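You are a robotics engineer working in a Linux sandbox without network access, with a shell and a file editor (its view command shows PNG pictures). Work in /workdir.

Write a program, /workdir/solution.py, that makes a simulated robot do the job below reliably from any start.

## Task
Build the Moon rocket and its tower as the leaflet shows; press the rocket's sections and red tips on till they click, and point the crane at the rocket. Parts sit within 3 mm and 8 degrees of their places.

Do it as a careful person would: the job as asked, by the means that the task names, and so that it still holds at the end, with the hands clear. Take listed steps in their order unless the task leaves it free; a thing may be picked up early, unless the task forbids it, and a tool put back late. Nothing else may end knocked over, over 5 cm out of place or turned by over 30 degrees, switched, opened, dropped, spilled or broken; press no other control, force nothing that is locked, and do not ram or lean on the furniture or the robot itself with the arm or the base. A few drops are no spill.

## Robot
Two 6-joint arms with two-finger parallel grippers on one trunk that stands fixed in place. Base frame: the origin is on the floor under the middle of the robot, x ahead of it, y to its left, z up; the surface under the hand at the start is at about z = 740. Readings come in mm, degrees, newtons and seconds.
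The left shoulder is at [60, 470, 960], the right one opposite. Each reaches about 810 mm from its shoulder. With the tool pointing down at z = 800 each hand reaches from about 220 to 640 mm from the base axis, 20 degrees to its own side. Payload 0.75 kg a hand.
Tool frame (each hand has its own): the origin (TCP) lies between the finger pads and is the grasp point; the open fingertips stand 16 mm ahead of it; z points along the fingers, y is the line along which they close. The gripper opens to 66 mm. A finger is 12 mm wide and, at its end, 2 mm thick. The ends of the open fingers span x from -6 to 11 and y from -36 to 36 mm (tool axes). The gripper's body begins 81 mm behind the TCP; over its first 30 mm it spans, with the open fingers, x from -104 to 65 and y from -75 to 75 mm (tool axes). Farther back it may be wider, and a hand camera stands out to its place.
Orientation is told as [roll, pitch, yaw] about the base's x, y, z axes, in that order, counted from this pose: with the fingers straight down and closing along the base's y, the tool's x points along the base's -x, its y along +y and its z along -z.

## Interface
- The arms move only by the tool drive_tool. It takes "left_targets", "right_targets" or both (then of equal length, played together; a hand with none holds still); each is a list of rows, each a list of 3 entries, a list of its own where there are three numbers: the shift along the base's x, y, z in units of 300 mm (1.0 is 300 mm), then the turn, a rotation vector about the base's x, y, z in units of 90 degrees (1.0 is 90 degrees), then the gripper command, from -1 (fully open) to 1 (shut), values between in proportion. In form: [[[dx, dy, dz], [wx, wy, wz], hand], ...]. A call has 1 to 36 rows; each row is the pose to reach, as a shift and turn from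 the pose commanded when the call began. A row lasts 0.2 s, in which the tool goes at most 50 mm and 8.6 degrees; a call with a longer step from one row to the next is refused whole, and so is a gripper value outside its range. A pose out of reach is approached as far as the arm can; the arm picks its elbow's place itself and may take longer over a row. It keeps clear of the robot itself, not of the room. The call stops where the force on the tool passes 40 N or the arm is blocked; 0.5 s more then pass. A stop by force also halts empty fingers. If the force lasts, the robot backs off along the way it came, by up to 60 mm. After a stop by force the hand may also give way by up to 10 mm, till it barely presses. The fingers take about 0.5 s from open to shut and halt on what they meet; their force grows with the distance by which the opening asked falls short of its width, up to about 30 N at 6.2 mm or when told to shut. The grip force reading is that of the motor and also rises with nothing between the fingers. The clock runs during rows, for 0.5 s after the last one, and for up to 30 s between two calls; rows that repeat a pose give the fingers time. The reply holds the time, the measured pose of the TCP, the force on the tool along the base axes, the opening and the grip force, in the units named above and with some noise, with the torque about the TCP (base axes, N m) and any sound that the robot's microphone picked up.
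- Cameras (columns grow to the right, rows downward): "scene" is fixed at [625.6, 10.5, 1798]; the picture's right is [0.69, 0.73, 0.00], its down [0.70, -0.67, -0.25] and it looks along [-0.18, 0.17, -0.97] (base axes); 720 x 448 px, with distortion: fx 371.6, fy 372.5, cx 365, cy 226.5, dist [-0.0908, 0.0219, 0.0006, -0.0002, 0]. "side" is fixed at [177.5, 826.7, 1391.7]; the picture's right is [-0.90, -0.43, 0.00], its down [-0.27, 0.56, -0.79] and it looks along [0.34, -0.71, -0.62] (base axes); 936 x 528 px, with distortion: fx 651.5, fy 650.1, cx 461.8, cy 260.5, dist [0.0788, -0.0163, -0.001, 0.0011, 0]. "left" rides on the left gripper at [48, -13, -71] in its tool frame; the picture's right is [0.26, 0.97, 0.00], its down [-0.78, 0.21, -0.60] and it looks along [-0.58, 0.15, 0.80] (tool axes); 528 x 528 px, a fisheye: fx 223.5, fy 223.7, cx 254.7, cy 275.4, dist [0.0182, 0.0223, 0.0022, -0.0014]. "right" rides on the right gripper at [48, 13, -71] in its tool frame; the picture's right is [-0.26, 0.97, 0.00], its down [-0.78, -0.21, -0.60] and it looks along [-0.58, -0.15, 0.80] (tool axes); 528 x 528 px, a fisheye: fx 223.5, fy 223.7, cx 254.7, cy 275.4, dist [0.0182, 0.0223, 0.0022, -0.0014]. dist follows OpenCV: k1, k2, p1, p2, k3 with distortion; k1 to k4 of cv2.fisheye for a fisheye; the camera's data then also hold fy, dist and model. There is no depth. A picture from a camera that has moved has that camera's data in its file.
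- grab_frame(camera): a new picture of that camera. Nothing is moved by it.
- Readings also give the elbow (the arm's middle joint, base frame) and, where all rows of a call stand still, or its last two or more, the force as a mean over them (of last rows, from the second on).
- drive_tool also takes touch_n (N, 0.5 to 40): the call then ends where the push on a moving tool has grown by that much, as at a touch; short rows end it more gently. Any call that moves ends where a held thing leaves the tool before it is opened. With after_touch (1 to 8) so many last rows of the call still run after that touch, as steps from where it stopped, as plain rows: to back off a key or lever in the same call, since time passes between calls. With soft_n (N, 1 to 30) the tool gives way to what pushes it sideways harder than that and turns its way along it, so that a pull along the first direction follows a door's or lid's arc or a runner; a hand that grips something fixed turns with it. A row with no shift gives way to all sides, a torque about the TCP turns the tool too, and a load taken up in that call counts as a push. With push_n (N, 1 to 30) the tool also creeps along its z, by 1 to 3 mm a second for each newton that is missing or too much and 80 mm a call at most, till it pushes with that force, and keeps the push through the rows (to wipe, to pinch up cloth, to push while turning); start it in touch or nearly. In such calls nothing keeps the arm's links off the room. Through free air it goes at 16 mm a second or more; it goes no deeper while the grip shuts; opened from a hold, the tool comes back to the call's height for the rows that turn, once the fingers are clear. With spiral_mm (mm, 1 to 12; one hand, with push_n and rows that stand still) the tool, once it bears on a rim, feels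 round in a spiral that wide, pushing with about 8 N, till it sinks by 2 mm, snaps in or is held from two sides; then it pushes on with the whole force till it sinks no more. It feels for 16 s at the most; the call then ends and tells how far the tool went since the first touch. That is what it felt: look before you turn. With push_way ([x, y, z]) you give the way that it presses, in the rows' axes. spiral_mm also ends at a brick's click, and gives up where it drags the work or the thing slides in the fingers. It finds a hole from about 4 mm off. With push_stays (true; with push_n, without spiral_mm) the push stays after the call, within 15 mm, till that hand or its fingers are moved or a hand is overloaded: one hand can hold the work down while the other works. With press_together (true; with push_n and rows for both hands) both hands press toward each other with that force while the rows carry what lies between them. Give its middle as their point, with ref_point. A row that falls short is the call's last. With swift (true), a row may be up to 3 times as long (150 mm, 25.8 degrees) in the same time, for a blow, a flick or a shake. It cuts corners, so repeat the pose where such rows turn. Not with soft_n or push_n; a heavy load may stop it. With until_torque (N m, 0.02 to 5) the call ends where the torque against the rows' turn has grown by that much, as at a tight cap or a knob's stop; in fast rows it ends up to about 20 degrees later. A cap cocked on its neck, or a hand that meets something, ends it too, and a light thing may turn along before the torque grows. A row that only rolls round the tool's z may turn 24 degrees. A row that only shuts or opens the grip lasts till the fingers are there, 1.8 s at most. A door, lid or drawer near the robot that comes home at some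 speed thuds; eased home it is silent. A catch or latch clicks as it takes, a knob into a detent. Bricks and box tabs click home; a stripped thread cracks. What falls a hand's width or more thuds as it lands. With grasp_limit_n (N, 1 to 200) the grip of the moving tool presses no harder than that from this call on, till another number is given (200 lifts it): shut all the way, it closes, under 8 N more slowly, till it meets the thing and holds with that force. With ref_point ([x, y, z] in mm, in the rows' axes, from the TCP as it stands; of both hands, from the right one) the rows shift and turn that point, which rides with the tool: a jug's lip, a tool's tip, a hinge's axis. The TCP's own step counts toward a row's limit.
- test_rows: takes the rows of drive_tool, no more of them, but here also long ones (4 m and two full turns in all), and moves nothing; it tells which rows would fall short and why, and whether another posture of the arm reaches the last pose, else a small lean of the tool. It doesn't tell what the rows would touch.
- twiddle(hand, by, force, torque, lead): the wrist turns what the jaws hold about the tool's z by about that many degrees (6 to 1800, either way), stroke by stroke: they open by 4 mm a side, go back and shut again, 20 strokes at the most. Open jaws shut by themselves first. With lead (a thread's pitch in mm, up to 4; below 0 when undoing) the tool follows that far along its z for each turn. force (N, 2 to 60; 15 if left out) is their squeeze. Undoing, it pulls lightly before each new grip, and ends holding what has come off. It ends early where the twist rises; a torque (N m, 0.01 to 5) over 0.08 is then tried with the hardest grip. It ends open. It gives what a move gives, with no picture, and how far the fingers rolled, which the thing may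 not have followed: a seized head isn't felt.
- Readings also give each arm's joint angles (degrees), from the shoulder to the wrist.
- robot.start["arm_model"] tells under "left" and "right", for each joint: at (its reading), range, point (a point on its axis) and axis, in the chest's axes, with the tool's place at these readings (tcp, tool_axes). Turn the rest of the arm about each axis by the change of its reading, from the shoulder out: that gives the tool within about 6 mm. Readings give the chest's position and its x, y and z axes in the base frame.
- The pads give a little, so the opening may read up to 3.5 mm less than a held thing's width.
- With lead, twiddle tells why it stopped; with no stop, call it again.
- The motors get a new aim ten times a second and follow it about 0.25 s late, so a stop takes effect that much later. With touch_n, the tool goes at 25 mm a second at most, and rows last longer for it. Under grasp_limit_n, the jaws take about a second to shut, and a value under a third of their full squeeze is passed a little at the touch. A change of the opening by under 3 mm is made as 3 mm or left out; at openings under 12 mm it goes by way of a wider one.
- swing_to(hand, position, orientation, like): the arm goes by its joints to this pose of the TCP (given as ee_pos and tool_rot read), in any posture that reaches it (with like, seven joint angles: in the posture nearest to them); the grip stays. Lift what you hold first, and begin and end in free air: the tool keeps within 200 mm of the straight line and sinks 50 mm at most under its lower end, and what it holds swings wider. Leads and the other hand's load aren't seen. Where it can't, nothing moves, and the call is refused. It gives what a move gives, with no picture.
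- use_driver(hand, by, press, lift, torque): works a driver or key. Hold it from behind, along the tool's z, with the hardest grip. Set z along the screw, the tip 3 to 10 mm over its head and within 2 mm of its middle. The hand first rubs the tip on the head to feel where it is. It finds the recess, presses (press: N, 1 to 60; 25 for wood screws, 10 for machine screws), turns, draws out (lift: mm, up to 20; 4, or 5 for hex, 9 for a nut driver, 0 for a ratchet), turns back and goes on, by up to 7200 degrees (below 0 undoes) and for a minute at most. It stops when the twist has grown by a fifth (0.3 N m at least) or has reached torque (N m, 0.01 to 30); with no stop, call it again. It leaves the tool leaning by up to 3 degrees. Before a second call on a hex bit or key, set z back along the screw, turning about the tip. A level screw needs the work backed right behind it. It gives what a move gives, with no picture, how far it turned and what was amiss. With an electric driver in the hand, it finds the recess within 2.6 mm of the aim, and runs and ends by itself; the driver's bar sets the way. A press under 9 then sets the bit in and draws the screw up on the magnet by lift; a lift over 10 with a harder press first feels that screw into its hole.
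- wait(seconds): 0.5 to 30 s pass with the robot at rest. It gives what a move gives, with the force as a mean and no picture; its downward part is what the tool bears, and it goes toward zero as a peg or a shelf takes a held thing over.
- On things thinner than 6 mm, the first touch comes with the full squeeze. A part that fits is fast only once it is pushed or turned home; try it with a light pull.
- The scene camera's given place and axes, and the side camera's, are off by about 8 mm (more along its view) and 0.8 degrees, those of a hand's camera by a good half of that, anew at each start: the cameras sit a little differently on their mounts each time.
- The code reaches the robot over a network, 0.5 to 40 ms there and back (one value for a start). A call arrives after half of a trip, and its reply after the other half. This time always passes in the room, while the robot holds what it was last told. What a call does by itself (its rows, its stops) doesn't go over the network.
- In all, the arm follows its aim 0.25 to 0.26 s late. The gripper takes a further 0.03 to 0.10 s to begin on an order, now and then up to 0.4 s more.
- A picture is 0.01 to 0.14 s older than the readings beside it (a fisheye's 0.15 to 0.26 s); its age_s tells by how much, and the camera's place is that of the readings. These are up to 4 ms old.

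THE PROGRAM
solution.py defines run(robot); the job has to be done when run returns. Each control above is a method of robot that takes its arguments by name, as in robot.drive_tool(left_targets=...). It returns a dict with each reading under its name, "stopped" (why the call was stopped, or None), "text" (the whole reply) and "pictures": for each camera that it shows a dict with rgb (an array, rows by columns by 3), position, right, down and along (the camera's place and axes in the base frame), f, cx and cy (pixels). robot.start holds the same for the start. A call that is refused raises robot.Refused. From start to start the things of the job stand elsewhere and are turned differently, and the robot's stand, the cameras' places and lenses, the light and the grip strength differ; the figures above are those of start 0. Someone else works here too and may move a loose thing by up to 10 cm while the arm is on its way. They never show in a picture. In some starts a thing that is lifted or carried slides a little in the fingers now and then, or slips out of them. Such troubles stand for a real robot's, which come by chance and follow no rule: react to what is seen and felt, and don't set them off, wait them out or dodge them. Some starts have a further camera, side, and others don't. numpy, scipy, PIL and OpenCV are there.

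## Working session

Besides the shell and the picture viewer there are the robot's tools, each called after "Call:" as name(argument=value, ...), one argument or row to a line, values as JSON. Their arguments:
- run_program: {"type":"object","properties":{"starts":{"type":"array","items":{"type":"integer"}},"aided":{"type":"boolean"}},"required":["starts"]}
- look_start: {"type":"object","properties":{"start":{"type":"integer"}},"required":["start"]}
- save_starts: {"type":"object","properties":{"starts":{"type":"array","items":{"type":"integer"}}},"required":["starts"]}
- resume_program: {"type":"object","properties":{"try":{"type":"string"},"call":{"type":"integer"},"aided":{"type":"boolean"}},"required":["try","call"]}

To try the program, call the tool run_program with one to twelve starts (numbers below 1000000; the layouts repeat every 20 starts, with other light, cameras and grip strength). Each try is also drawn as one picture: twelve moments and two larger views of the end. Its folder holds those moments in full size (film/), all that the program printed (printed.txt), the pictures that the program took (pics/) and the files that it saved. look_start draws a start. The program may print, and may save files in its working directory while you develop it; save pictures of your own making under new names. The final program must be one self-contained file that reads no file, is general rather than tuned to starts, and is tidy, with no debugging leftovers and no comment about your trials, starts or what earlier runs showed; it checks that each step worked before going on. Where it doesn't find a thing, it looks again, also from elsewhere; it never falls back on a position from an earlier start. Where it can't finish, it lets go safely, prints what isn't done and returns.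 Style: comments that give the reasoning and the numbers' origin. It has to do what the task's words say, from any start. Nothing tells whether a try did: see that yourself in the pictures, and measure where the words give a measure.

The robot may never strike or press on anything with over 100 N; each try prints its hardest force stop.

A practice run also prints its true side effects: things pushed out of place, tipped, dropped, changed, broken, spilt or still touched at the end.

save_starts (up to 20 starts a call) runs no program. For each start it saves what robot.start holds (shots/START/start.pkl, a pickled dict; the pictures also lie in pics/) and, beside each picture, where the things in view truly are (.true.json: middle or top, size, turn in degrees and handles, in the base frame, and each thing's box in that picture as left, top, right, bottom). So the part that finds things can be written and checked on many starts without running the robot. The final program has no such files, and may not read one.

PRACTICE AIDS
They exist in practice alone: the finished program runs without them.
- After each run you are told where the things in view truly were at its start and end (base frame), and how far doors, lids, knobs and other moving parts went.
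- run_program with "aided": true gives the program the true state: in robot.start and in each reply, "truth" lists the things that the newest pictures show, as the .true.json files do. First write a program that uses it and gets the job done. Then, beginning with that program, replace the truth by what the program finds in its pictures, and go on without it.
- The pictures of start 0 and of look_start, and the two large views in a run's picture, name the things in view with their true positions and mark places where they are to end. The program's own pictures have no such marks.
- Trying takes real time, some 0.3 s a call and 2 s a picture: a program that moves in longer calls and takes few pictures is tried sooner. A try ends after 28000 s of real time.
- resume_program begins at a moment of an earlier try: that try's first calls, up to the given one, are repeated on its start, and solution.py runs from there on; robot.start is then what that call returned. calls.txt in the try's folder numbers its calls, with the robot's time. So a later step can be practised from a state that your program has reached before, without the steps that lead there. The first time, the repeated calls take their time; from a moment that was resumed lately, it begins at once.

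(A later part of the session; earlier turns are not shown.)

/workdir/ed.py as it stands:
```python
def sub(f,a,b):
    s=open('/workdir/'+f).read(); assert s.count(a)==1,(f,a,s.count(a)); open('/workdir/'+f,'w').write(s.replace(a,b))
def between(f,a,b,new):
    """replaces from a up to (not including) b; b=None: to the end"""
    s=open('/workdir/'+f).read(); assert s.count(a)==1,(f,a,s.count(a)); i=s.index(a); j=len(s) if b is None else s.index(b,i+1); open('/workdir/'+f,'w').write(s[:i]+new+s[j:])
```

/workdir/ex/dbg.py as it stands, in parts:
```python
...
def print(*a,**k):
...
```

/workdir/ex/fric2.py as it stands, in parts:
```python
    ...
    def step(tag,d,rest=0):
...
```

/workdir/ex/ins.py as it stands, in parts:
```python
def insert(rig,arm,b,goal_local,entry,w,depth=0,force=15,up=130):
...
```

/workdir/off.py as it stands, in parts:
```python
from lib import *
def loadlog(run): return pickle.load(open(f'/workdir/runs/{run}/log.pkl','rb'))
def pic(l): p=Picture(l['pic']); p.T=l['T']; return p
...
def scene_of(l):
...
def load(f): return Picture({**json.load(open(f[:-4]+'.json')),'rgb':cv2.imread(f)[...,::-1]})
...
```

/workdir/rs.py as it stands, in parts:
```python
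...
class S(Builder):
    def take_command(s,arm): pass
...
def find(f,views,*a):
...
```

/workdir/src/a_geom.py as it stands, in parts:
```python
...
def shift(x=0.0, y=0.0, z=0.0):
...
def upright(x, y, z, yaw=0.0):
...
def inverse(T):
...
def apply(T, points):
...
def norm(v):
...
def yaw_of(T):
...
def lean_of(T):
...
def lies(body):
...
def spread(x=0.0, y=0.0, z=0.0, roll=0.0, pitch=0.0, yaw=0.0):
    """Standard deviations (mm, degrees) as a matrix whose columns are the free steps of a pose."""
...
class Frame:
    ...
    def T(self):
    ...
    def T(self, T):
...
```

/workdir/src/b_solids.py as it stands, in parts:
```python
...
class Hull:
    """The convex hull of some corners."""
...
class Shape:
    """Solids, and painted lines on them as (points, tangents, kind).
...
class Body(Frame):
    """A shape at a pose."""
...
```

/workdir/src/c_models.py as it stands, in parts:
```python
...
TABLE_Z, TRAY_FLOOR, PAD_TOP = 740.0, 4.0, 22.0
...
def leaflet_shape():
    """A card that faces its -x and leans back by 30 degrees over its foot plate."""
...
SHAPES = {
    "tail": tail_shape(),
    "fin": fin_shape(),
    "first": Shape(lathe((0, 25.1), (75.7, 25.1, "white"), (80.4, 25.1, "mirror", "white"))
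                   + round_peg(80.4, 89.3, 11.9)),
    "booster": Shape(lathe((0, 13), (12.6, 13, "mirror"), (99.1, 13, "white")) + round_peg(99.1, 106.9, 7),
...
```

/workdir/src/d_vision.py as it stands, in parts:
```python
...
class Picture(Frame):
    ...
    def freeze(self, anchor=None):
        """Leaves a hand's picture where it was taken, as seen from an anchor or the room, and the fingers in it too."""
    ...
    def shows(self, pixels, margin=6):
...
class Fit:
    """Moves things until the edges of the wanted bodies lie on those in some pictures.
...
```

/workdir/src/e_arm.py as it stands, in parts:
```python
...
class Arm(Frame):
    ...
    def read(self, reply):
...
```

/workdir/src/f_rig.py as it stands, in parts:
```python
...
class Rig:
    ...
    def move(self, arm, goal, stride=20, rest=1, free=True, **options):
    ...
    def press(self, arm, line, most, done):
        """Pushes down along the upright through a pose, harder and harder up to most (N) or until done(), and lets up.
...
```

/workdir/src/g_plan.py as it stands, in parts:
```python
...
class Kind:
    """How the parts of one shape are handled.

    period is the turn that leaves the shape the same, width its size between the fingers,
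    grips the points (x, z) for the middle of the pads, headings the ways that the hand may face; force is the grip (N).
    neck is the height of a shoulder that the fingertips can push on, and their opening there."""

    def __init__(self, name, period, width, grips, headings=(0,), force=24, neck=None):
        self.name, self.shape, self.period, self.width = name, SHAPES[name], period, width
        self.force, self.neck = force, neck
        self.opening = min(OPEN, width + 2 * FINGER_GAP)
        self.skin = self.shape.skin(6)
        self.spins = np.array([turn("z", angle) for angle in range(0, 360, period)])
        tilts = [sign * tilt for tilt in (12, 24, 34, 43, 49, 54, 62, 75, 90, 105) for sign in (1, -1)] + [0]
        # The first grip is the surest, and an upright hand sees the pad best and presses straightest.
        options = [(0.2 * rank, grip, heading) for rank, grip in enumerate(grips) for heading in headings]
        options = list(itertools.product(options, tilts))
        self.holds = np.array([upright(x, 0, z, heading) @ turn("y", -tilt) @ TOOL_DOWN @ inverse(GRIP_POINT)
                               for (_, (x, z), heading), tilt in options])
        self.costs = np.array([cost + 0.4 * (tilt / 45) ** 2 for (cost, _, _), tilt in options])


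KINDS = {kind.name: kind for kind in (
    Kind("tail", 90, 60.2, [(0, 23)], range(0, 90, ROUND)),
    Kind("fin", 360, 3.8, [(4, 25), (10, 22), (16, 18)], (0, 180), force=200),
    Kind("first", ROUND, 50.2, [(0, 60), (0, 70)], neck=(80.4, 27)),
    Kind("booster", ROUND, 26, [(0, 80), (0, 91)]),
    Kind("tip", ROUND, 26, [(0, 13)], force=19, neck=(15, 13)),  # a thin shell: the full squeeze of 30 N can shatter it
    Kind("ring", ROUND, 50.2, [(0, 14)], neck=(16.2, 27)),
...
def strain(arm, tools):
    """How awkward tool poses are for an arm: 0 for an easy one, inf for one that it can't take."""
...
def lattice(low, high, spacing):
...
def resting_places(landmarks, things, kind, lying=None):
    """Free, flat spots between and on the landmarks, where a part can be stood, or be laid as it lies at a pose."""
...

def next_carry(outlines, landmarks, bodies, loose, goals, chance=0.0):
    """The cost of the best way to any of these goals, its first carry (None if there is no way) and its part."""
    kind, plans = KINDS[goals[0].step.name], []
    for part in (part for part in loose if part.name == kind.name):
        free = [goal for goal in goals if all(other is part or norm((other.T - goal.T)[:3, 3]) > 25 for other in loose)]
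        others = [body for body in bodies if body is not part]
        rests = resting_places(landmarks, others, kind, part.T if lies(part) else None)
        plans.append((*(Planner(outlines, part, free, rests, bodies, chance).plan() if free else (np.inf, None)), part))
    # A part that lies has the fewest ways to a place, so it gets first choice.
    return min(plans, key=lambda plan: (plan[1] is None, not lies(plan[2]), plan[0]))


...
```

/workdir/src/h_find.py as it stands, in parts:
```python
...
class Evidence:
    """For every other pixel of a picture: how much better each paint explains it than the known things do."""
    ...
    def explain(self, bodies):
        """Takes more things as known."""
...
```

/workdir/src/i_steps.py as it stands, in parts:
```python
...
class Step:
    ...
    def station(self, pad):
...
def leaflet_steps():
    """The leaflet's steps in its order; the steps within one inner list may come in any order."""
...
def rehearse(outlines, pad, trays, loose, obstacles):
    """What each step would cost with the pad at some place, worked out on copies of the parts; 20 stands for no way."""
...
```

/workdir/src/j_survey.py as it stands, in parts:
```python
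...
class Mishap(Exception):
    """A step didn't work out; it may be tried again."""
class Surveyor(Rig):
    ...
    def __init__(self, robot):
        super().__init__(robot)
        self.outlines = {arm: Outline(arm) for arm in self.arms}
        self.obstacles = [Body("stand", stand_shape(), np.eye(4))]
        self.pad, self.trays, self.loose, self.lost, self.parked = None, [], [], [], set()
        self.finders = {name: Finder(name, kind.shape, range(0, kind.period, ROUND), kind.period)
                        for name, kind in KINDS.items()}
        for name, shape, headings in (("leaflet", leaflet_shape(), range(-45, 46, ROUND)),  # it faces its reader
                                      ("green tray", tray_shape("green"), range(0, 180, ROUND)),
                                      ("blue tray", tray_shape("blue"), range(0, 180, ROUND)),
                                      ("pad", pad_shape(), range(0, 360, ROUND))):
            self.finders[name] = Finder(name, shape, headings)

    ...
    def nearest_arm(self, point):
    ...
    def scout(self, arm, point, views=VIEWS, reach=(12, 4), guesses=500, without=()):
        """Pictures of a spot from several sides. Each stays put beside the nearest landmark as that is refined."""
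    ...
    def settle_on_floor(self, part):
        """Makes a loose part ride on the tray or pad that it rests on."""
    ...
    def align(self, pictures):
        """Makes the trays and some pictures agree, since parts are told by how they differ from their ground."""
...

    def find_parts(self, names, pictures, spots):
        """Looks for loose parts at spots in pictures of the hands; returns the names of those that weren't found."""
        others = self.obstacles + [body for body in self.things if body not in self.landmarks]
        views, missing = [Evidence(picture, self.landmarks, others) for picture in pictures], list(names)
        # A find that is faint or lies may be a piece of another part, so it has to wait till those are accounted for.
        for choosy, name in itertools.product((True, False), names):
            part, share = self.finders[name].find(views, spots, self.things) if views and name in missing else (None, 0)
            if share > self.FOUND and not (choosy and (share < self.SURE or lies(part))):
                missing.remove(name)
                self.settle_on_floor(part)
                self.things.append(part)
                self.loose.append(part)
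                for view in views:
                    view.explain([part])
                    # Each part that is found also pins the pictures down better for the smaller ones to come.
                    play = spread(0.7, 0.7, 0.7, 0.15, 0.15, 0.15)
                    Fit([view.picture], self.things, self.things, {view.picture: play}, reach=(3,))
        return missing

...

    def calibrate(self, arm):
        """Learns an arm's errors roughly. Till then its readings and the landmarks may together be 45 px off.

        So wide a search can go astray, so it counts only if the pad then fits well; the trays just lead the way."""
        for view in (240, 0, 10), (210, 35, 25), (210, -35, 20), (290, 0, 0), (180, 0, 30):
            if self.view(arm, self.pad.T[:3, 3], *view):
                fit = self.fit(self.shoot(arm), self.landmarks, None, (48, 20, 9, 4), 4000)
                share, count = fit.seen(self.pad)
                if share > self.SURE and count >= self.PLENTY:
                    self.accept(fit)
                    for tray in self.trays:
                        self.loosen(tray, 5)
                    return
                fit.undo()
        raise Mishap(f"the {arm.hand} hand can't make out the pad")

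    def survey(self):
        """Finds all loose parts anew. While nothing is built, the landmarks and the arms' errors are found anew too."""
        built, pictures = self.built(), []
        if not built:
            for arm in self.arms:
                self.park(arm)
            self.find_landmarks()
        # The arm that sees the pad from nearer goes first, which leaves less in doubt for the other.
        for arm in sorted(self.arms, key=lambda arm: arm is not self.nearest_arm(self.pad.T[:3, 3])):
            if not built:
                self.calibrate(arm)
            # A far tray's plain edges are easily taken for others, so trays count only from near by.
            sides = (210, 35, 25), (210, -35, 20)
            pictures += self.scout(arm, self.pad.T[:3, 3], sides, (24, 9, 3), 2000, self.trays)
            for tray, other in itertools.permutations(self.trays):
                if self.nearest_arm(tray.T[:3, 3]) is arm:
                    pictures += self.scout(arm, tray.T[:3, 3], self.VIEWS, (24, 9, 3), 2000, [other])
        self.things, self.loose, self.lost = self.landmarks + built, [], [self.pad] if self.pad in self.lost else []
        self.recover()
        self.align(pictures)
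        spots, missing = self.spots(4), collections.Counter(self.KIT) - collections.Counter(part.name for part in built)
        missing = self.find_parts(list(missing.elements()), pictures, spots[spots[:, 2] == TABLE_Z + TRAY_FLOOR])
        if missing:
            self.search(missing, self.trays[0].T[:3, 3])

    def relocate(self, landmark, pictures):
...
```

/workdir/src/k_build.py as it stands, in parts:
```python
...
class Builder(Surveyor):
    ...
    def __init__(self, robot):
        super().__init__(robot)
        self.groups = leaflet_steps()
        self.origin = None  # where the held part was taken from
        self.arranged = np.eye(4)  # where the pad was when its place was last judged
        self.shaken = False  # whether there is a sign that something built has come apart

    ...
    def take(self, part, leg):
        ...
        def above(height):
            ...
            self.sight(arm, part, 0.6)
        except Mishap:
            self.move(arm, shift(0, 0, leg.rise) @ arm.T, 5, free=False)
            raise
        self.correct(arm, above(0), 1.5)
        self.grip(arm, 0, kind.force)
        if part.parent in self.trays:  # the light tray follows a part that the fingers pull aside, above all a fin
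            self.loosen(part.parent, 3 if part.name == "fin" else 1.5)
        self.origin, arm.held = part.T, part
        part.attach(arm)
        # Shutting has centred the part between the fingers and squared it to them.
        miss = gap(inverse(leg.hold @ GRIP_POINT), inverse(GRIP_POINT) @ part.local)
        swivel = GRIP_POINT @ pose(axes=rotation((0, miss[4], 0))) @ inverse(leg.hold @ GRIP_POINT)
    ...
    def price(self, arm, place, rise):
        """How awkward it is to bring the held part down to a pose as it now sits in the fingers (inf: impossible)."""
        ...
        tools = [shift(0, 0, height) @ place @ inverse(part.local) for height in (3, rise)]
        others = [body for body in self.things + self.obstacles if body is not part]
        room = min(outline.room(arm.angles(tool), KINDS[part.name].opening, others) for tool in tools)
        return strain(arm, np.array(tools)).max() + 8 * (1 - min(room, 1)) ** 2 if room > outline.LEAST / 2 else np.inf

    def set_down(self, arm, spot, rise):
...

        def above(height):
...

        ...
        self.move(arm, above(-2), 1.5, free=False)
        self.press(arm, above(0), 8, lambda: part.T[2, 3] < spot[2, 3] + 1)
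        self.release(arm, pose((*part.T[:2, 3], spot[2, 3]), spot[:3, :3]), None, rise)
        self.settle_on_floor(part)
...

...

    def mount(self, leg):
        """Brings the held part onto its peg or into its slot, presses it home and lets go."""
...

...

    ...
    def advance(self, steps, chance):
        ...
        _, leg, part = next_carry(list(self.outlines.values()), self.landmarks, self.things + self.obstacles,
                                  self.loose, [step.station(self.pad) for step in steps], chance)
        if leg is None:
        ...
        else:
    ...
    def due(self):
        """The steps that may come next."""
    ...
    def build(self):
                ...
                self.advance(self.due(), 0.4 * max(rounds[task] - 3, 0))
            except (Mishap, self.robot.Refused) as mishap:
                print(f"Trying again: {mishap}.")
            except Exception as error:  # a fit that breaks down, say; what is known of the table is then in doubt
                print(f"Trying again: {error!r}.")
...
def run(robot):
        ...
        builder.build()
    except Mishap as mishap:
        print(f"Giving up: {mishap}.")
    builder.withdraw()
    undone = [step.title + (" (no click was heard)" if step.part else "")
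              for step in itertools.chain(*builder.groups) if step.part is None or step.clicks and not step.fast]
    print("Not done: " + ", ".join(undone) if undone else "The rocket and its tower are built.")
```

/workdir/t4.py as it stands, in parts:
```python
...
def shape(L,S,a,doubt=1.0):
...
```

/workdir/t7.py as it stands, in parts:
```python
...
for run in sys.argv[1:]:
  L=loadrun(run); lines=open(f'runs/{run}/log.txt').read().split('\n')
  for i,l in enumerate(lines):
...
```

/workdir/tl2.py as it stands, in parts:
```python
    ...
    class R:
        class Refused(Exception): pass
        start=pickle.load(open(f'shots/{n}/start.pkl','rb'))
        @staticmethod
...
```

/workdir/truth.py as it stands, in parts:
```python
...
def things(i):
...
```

```bash
cd /workdir; export OMP_NUM_THREADS=1; sed -n '/^class Frame/,/^def lies/p' src/a_geom.py | head -60; python - <<'E'
from ed import *
f='src/g_plan.py'
sub(f,'''    neck is the height of a shoulder that the fingertips can push on, and their opening there."""

    def __init__(self, name, period, width, grips, headings=(0,), force=24, neck=None):
        self.name, self.shape, self.period, self.width = name, SHAPES[name], period, width
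        self.force, self.neck = force, neck
''','''    neck is the height of a shoulder that the fingertips can push on, and their opening there.
    sure is the share of its edges that makes a find beyond doubt: five sixths of what such a part usually shows."""

    def __init__(self, name, sure, period, width, grips, headings=(0,), force=24, neck=None):
        self.name, self.shape, self.period, self.width = name, SHAPES[name], period, width
        self.sure, self.force, self.neck = sure, force, neck
''')
for n,s in dict(tail=.66,fin=.72,first=.55,booster=.65,tip=.75,ring=.72,second=.56,third=.66,capsule=.7,escape=.62,tower=.66,crane=.72).items():
    sub(f,'Kind("%s", '%n,'Kind("%s", %.2f, '%(n,s))
sub(f,'''force=19, neck=(15, 13)),  # a thin shell: the full squeeze of 30 N can shatter it''','''force=19, neck=(15, 13)),  # a thin shell, which 30 N can shatter''')
sub(f,'''def next_carry(outlines, landmarks, bodies, loose, goals, chance=0.0):
    """The cost of the best way to any of these goals, its first carry (None if there is no way) and its part."""''','''def next_carry(outlines, landmarks, bodies, loose, goals, bumps=(), chance=0.0):
    """The cost of the best way to any of these goals, its first carry (None if there is no way) and its part.

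    Nothing is set down on the way where one of the bumps is."""''')
sub(f,'''        others = [body for body in bodies if body is not part]
        rests = resting_places(''','''        others = [body for body in (*bodies, *bumps) if body is not part]
        rests = resting_places(''')

f='src/j_survey.py'
sub(f,'''        self.pad, self.trays, self.loose, self.lost, self.parked = None, [], [], [], set()
''','''        self.pad, self.trays, self.loose, self.lost, self.parked = None, [], [], [], set()
        self.bumps = []  # bodies that mark where the floor isn't flat
''')
between(f,'    def find_parts(self','    def calibrate(self','''    def adopt(self, part):
        self.things.append(part)
        self.loose.append(part)

    def find_parts(self, names, pictures, spots, faint):
        """Looks for loose parts at spots in pictures of the hands; returns the names of those not found for sure.

        Doubtful finds are added to faint, each with the share of its edges that it shows."""
        others = self.obstacles + [body for body in self.things if body not in self.landmarks]
        views, missing = [Evidence(picture, self.landmarks, others) for picture in pictures], list(names)
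        # A find that is faint or lies may be a piece of another part, so it has to wait till those are accounted for.
        for choosy, name in itertools.product((True, False), names):
            part, share = self.finders[name].find(views, spots, self.things) if views and name in missing else (None, 0)
            if share < self.FOUND or choosy and (share < KINDS[name].sure or lies(part)):
                continue
            self.settle_on_floor(part)
            if share < KINDS[name].sure:
                faint.append((share, part))
                continue
            missing.remove(name)
            self.adopt(part)
            for view in views:
                view.explain([part])
                # Each part that is found also pins the pictures down better for the smaller ones to come.
                play = spread(0.7, 0.7, 0.7, 0.15, 0.15, 0.15)
                Fit([view.picture], self.things, self.things, {view.picture: play}, reach=(3,))
        return missing

    def search(self, names, near, faint=()):
        """Looks for parts round a point, then round the landmarks, then all over the table.

        A doubtful find is first looked at from near by; it counts only if no better one shows anywhere."""
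        faint, done = list(faint), []
        wider = [body.T[:2, 3] for body in self.landmarks] + list(lattice((320, -480), (700, 500), 240))
        points = [near[:2]] + sorted(wider, key=lambda point: norm(point - near[:2]))
        while names and points:
            leads = [part.T[:2, 3] for _, part in sorted(faint, key=lambda find: -find[0])[:3] if part.name in names]
            leads = [lead for lead in leads if all(norm(lead - point) > 50 for point in done)]
            done.append(leads[0] if leads else points.pop(0))
            pictures = self.scout(self.nearest_arm(done[-1]), done[-1])
            self.align(pictures)
            names = self.find_parts(names, pictures, self.spots(4, done[-1], 180), faint)
        for _, part in sorted(faint, key=lambda find: -find[0]):
            if part.name in names and all(norm((part.T - other.T)[:2, 3]) > 20 for other in self.loose):
                names.remove(part.name)
                self.adopt(part)
        if names:
            raise Mishap(f"the {names[0]} is nowhere to be seen")

''')
sub(f,'''        missing = self.find_parts(list(missing.elements()), pictures, spots[spots[:, 2] == TABLE_Z + TRAY_FLOOR])
        if missing:
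            self.search(missing, self.trays[0].T[:3, 3])
''','''        spots, faint = spots[spots[:, 2] == TABLE_Z + TRAY_FLOOR], []
        self.search(self.find_parts(list(missing.elements()), pictures, spots, faint), self.trays[0].T[:3, 3], faint)
        if not built:  # the fins come in holders, whose low ribs stay on the tray
            self.bumps = [Body("holder", part.shape, part.T, part.parent) for part in self.loose if part.name == "fin"]
''')

f='src/k_build.py'
sub(f,'''        self.origin = None  # where the held part was taken from
''','''        self.origin, self.taken_at = None, None  # the held part's pose and the hand's when it was gripped
        self.balked = False  # whether setting this part down has been broken off once
''')
sub(f,'''        self.origin, arm.held = part.T, part
''','''        self.origin, self.taken_at, self.balked, arm.held = part.T, arm.T, False, part
''')
sub(f,'''        self.press(arm, above(0), 8, lambda: part.T[2, 3] < spot[2, 3] + 1)
''','''        landed = part.T[2, 3]
        self.press(arm, above(0), 8, lambda: part.T[2, 3] < spot[2, 3] + 1)
        # The hand's height is known to within 5 mm, so a part that stays higher has met something.
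        if min(landed, part.T[2, 3]) > spot[2, 3] + 5.5 and not self.balked:
            self.balked = True
            self.bumps.append(Body("bump", part.shape, spot))
            self.move(arm, above(25), 5)
            raise Mishap(f"there is something under the {part.name}")
''')
between(f,'''        others = [body for body in self.things + self.obstacles if body is not part]
        spots = [rest.T''','    def mount(self','''        others = [body for body in self.things + self.obstacles + self.bumps if body is not part]
        spots = [rest.T @ spin for rest in resting_places(self.landmarks, others, kind) for spin in kind.spins]
        if self.pad in self.lost:  # it may be anywhere but on a tray
            spots = [spot for spot in spots if spot[2, 3] == TABLE_Z + TRAY_FLOOR]
        spots += [self.origin] * (part.name != "fin")  # a fin might miss its narrow holder
        spots.sort(key=lambda spot: strain(arm, spot @ inverse(part.local)) + norm(spot[:3, 3] - part.T[:3, 3]) / 300)
        rise = kind.shape.high[2] + 22 - inverse(part.local)[2, 3]
        # A part that can be stood nowhere is laid down however it sits, with the hand as it was when it took it.
        back = self.taken_at @ part.local
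        back = shift(z=apply(self.origin, kind.skin)[:, 2].min() - apply(back, kind.skin)[:, 2].min()) @ back
        self.set_down(arm, next((spot for spot in spots[:300] if self.price(arm, spot, rise) < 6), back), max(rise, 35))

''')
sub(f,'''[step.station(self.pad) for step in steps], chance)''','''[step.station(self.pad) for step in steps], self.bumps, chance)''')
sub(f,'''            except (Mishap, self.robot.Refused) as mishap:
                print(f"Trying again: {mishap}.")
''','''            except Mishap as mishap:
                print(f"Trying again: {mishap}.")
            except self.robot.Refused as refusal:  # the command may have drifted from what it is taken to be
                print(f"Trying again: {refusal}.")
                for arm in self.arms:
                    self.take_command(arm)
''')
E
python build.py; python undef.py
```

```text
class Frame:
    """Something with a pose T, which may ride on a parent."""

    def __init__(self, T, parent=None):
        self.parent = parent
        self.T = T

    @property
    def T(self):
        return self.local if self.parent is None else self.parent.T @ self.local

    @T.setter
    def T(self, T):
        self.local = T if self.parent is None else inverse(self.parent.T) @ T

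    def attach(self, parent):
        T = self.T
        self.parent = parent
        self.T = T

    def rides(self, other):
        return self is other or (self.parent is not None and self.parent.rides(other))
undefined []
unused []
self attrs undefined []
long lines []
```

```bash
cd /workdir; export OMP_NUM_THREADS=1; cat > tr.py <<'E'
"""rehearsal on recorded layouts: tr.py 0|1"""
from off import *
import re
R={}
for r in sorted(glob.glob('runs/03[2-8]_start*')):
    if 'start88' not in r and 'start89' not in r: R[int(r.split('start')[1])%20]=r[5:]
_nc=next_carry; BUMPS=[]
def next_carry(o,l,b,lo,g): return _nc(o,l,b,lo,g,BUMPS)
import lib; lib.next_carry=next_carry
old=Shape([Hull([(x, y, z) for y in (-215, 215) for x, z in ((0, 0), (111, 275), (150, 0))], "white")])
for n in sorted(R)[int(sys.argv[1])::2]:
    run=R[n]; L=pickle.load(open(f'runs/{run}/log.pkl','rb'))
    log=open(f'runs/{run}/log.txt').read(); call=int(re.search(r'(\d+) +\d+ TAKE tail',log).group(1))
    l=next(l for l in L if l['call']>call and len(l['bodies'])==21); B,_=scene_of(l)
    class Rb:
        class Refused(Exception): pass
        start=pickle.load(open(f'shots/{n}/start.pkl','rb'))
    b=Builder(Rb); p=load(sorted(f for f in glob.glob(f'runs/{run}/pics/*_scene.png') if '/000_' not in f)[0]); p.freeze(); stand=b.obstacles[:1]
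    spots=np.insert(lattice((480,-650),(900,650),14),2,TABLE_Z,axis=1); v=Evidence(p,[],stand)
    leaf,share=max((b.finders['leaflet'].find([v],spots,stand) for _ in range(3)),key=lambda r:r[1])
    m=re.search(r'FIND leaflet \S+ \[ *(\S+) +(\S+) .* yaw (\S+)',log); T=upright(float(m[1]),float(m[2]),740,float(m[3]))
    out=[]
    for lf,bumps in (Body('leaflet',old,T),[]),(leaf,[x for x in B if x.name=='fin']):
        BUMPS[:]=bumps; c=rehearse(list(b.outlines.values()),B[2],B[:2],B[3:],stand+[lf]); out.append(c)
    print(run,'%.2f'%share,'max %.1f -> %.1f'%(out[0].max(),out[1].max()),*['%d:%.1f>%.1f'%(k,a,c) for k,(a,c) in enumerate(zip(*out)) if abs(a-c)>.3],flush=True)
E
(python tr.py 0 > o1 2>&1 &); python tr.py 1 > o2 2>&1; sleep 15; cat o1 o2
```

```text
037_start80 0.93 max 5.0 -> 5.0
037_start82 0.96 max 5.4 -> 5.4
035_start64 0.85 max 20.0 -> 20.0
038_start86 0.94 max 1.5 -> 1.5
032_start48 0.95 max 20.0 -> 20.0
038_start90 0.91 max 7.5 -> 7.5
038_start92 0.94 max 4.6 -> 4.6
035_start74 0.96 max 4.0 -> 4.0
036_start76 0.86 max 5.2 -> 5.2
036_start78 0.96 max 5.8 -> 5.8
037_start81 0.95 max 6.3 -> 6.3
038_start83 0.96 max 4.1 -> 4.1
037_start85 0.84 max 4.7 -> 4.7
037_start87 0.93 max 5.1 -> 5.1
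032_start49 0.96 max 7.2 -> 7.2
038_start91 0.96 max 4.1 -> 4.1
035_start73 0.93 max 4.3 -> 4.3
035_start75 0.94 max 4.4 -> 4.4
036_start77 0.95 max 4.3 -> 4.3
036_start79 0.80 max 4.3 -> 4.3
```

```bash
cd /workdir; export OMP_NUM_THREADS=1; cat > t5.py <<'E'
from off import *
import re
names=[s.name for g in leaflet_steps() for s in g]
for run in sys.argv[1:]:
    n=int(run.split('start')[1]); L=pickle.load(open(f'runs/{run}/log.pkl','rb'))
    log=open(f'runs/{run}/log.txt').read(); call=int(re.findall(r'(\d+) +\d+ TAKE tail',log)[-1])
    l=next(l for l in L if l['call']>call and len(l['bodies'])==21); B,_=scene_of(l)
    class Rb:
        class Refused(Exception): pass
        start=pickle.load(open(f'shots/{n%20}/start.pkl','rb'))
    b=Builder(Rb); c=rehearse(list(b.outlines.values()),B[2],B[:2],B[3:],b.obstacles[:1])
    print(run,B[2].T[:2,3],round(yaw_of(B[2].T)),*['%s %.1f'%(a,x) for a,x in zip(names,c) if x>3.5])
    print('   ',*['%s%s'%(x.name,x.T[:2,3].round()) for x in B[3:] if x.name in [a for a,x in zip(names,c) if x>10]])
E
python t5.py 035_start64 033_start64 032_start48 039_start108; grep -E "TAKE|DRAW" runs/035_start64/log.txt | cut -c1-110 | tail -22
```

```text
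035_start64 [473.37  24.03] 120 tip 20.0 crane 9.8
    tip[534. 207.] tip[558. 264.]
033_start64 [541.73   2.44] 127 fin 5.0 tip 6.6 crane 20.0
    crane[ 565. -275.]
032_start48 [536.63 126.3 ] -150 second 5.2 capsule 20.0 escape 4.5 tower 5.0 tower 5.0 crane 17.1
    crane[ 545. -184.] capsule[ 647. -123.]
039_start108 [519.89 132.7 ] -150 tip 20.0 second 5.3 escape 4.2 tower 4.9 tower 4.9 crane 7.6
    tip[543. 306.] tip[588. 366.]
  50   161 TAKE tail [533. 341. 744.] lean 0 left tilt 12 grip [ 0.  0. 23.] to tail section
  72   192 TAKE fin [467. 332. 744.] lean 1 left tilt 0 grip [ 4.  0. 25.] to fin
  92   226 TAKE fin [422. 335. 744.] lean 1 left tilt 0 grip [ 4.  0. 25.] to fin
 111   262 TAKE fin [467. 235. 744.] lean 1 left tilt 24 grip [10.  0. 22.] to fin
 131   294 TAKE fin [426. 237. 744.] lean 0 left tilt 24 grip [10.  0. 22.] to fin
 151   326 TAKE first [625. 344. 744.] lean 0 left tilt 12 grip [ 0.  0. 60.] to first stage
 176   367 TAKE first [619. 338. 744.] lean 0 left tilt 12 grip [ 0.  0. 60.] to first stage
 198   404 TAKE first [615. 344. 744.] lean 0 left tilt 12 grip [ 0.  0. 60.] to first stage
 236   458 TAKE booster [628. 266. 744.] lean 0 left tilt 24 grip [ 0.  0. 80.] to booster
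 259   492 TAKE booster [629. 208. 744.] lean 0 left tilt 24 grip [ 0.  0. 91.] to booster
 279   522 TAKE tip [557. 264. 759.] lean 109 left tilt 105 grip [ 0.  0. 13.] to red tip
 310   573 TAKE tip [532. 209. 744.] lean 0 left tilt 24 grip [ 0.  0. 13.] to red tip
 365   662 TAKE ring [ 483. -208.  744.] lean 0 right tilt 34 grip [ 0.  0. 14.] to black ring
 408   728 TAKE second [ 666. -199.  744.] lean 0 right tilt 43 grip [ 0.  0. 34.] to second stage
 418   753 TAKE second [ 630. -238.  744.] lean 0 right tilt 43 grip [ 0.  0. 34.] to second stage
 456   813 TAKE third [ 579. -193.  744.] lean 0 right tilt 43 grip [ 0.  0. 21.] to third stage
 488   862 TAKE capsule [ 487. -280.  744.] lean 0 right tilt 49 grip [ 0.  0. 15.] to capsule
 528   927 TAKE escape [ 489. -337.  744.] lean 0 right tilt 54 grip [ 0.  0. 14.] to escape tower
 567   986 TAKE tower [ 686. -331.  744.] lean 0 right tilt 34 grip [ 0.  0. 92.] to lower tower section
 587  1020 TAKE tower [ 676. -277.  744.] lean 0 right tilt 34 grip [ 0.  0. 80.] to upper tower section
 607  1054 TAKE crane [ 580. -275.  744.] lean 0 right tilt 0 grip [ 0.  0. 19.] to [417. -99. 740.]
 628  1102 TAKE crane [417. -98. 740.] lean 0 left tilt 43 grip [-13.   0.  21.] to crane
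```

```bash
cd /workdir; export OMP_NUM_THREADS=1; cat > t6.py <<'E'
"""lying tip at every heading, on recorded layouts"""
from off import *
import re
R={}
for r in sorted(glob.glob('runs/03[2-8]_start*')):
    if 'start88' not in r and 'start89' not in r: R[int(r.split('start')[1])%20]=r[5:]
def world(run):
    n=int(run.split('start')[1]); L=pickle.load(open(f'runs/{run}/log.pkl','rb'))
    log=open(f'runs/{run}/log.txt').read(); call=int(re.findall(r'(\d+) +\d+ TAKE tail',log)[-1])
    l=next(l for l in L if l['call']>call and len(l['bodies'])==21); B,_=scene_of(l)
    class Rb:
        class Refused(Exception): pass
        start=pickle.load(open(f'shots/{n%20}/start.pkl','rb'))
    b=Builder(Rb); m=re.search(r'FIND leaflet \S+ \[ *(\S+) +(\S+) .* yaw (\S+)',log)
    b.obstacles.append(Body('leaflet',leaflet_shape(),upright(float(m[1])-20,float(m[2]),740,float(m[3]))))
    b.pad,b.trays,b.loose=B[2],B[:2],B[3:]; b.things=B; b.landmarks=B[:3]; b.bumps=[Body('h',x.shape,x.T) for x in B if x.name=='fin']
    return b
def build_until(b,name):
    for st in itertools.chain(*b.groups):
        if st.name==name: return
        p=next(p for p in b.loose if p.name==st.name); b.loose.remove(p); p.T=st.station(b.pad).T; st.part=p
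def cost(b,loose):
    c,leg,p=next_carry(list(b.outlines.values()),b.landmarks,b.things+b.obstacles,loose,[s.station(b.pad) for s in b.due()],b.bumps); return c
if __name__=='__main__':
  for n in sorted(R)[int(sys.argv[1])::2]:
    b=world(R[n]); build_until(b,'tip'); tips=[p for p in b.loose if p.name=='tip']; t=max(tips,key=lambda p:lean_of(p.T)); f=b.finders['tip']
    c0=cost(b,[t]); T0=t.T; c=apply(t.T,f.centre); out=[]
    rest=min(f.rests,key=lambda r:abs(lean_of(r)-105))
    for yaw in range(0,360,30):
        t.T=upright(*c[:2],744,yaw)@rest; out.append(cost(b,[t]))
    print(R[n],'lean %3.0f z %.0f low %.1f cost %4.1f |'%(lean_of(T0),T0[2,3],apply(T0,KINDS['tip'].skin)[:,2].min()-744,c0),' '.join('%4.1f'%x for x in out),[round(lean_of(r)) for r in f.rests] if n<2 else '',flush=True)
E
(python t6.py 0 > o1 2>&1 &); python t6.py 1 > o2 2>&1; sleep 15; cat o1 o2
```

```text
037_start80 lean   0 z 744 low 0.0 cost  0.1 |  1.9  1.7  1.1  1.2  1.6  2.9  2.9  2.1  2.0  1.3  1.9  1.9 [102]
037_start82 lean 106 z 760 low 0.2 cost  4.0 |  3.4  2.0  2.1  2.3  5.3  8.3  5.8  2.4  2.2  3.1  3.5  3.8 
035_start64 lean 105 z 758 low -1.3 cost  inf |  4.8  3.7  2.8  1.4  1.7  3.5  2.8  2.6  1.6  3.4  4.3  5.2 
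038_start86 lean   0 z 744 low 0.0 cost  0.0 |  1.3  1.1  1.1  1.3  2.0  7.4  3.0  2.0  1.8  1.3  1.7  1.7 
032_start48 lean 110 z 764 low 3.0 cost  3.2 |  3.2  2.8  2.4  1.3  1.3  2.1  2.4  1.8  1.8  1.9  2.6  3.1 
038_start90 lean 100 z 758 low -0.2 cost  7.5 |  1.6  1.0  1.1  1.2  1.7  3.2  3.0  5.9  2.2  1.6  1.6  4.5 
038_start92 lean 102 z 759 low 0.4 cost  1.2 |  1.2  1.3  1.3  1.4  1.8  3.2  3.3  2.4  1.5  1.3  1.3  1.2 
035_start74 lean  93 z 755 low -2.1 cost  2.8 |  1.2  1.0  1.1  1.2  1.8  3.7  3.6  2.3  1.7  1.7  1.7  1.7 
036_start76 lean 103 z 760 low 0.6 cost  2.4 |  2.2  1.7  1.3  1.4  1.8  7.4  2.7  2.2  2.4  1.7  1.8  2.2 
036_start78 lean   0 z 744 low 0.0 cost  0.0 |  1.7  1.2  1.3  1.4  2.6  7.5  3.0  2.4  1.8  1.6  1.7  1.7 
037_start81 lean 106 z 760 low -0.3 cost  4.0 |  9.6  1.3  1.3  1.6  3.1  7.6  2.3  9.1  2.5  1.3  1.3  2.5 [102]
038_start83 lean 103 z 760 low 0.7 cost  2.1 |  1.8  1.3  1.2  1.5  2.3  7.3  2.7  1.5  2.0  2.4  1.9  1.9 
037_start85 lean   0 z 744 low 0.0 cost  0.6 |  1.4  1.1  1.2  1.4  2.3  7.3  2.0  1.9  1.9  1.3  1.9  1.8 
037_start87 lean 100 z 757 low -1.0 cost  3.5 |  2.0  2.0  2.0  1.8  2.8  7.5  2.7  2.1  1.7  2.0  2.0  2.3 
032_start49 lean 112 z 761 low -0.5 cost  2.6 |  1.2  1.2  1.3  1.4  1.9  5.0  2.7  1.9  1.4  1.7  1.2  1.3 
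038_start91 lean 101 z 758 low -0.6 cost  2.4 |  1.8  1.3  1.2  1.4  1.9  7.3  3.0  2.2  1.5  2.1  2.7  2.0 
035_start73 lean 103 z 759 low -0.2 cost  2.4 |  2.7  2.1  2.2  2.2  2.9  8.3  3.2  2.6  2.7  2.3  2.0  2.7 
035_start75 lean 108 z 760 low -0.3 cost  4.1 |  1.4  1.3  1.4  1.6  2.4  7.6  2.0  1.6  1.8  1.3  1.5  1.8 
036_start77 lean  99 z 757 low -1.1 cost  2.1 |  1.4  1.2  1.2  1.5  2.4  7.5  2.5  2.0  1.8  1.5  1.4  1.5 
036_start79 lean 103 z 760 low 0.6 cost  2.0 |  2.0  1.4  1.2  1.4  1.9  4.1  3.5  1.9  2.1  3.0  1.4  1.9 
```

```bash
cd /workdir; ls; wc -l src/*
```

```text
D.pkl
armfit.py
ba.py
build.py
cal.pkl
cam.py
camfit.py
corr.py
ed.py
endv.py
ex
exlib.py
fric.py
hand.py
lib.py
log.txt
mont.py
mstat.py
o1
o2
off.py
old
ph.py
pics
plot.py
pr.py
rs.py
runs
shapes_d.py
shots
solution.py
src
start0
t.py
t1.py
t4.py
t5.py
t6.py
t7.py
tipfit.py
tips.pkl
tl.py
tl2.py
tparts.py
tplan.py
tr.py
truth.py
tscene.py
undef.py
v
wb.py
   132 src/a_geom.py
   184 src/b_solids.py
   114 src/c_models.py
   250 src/d_vision.py
   197 src/e_arm.py
   139 src/f_rig.py
   318 src/g_plan.py
   191 src/h_find.py
    53 src/i_steps.py
   337 src/j_survey.py
   448 src/k_build.py
  2363 total
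```

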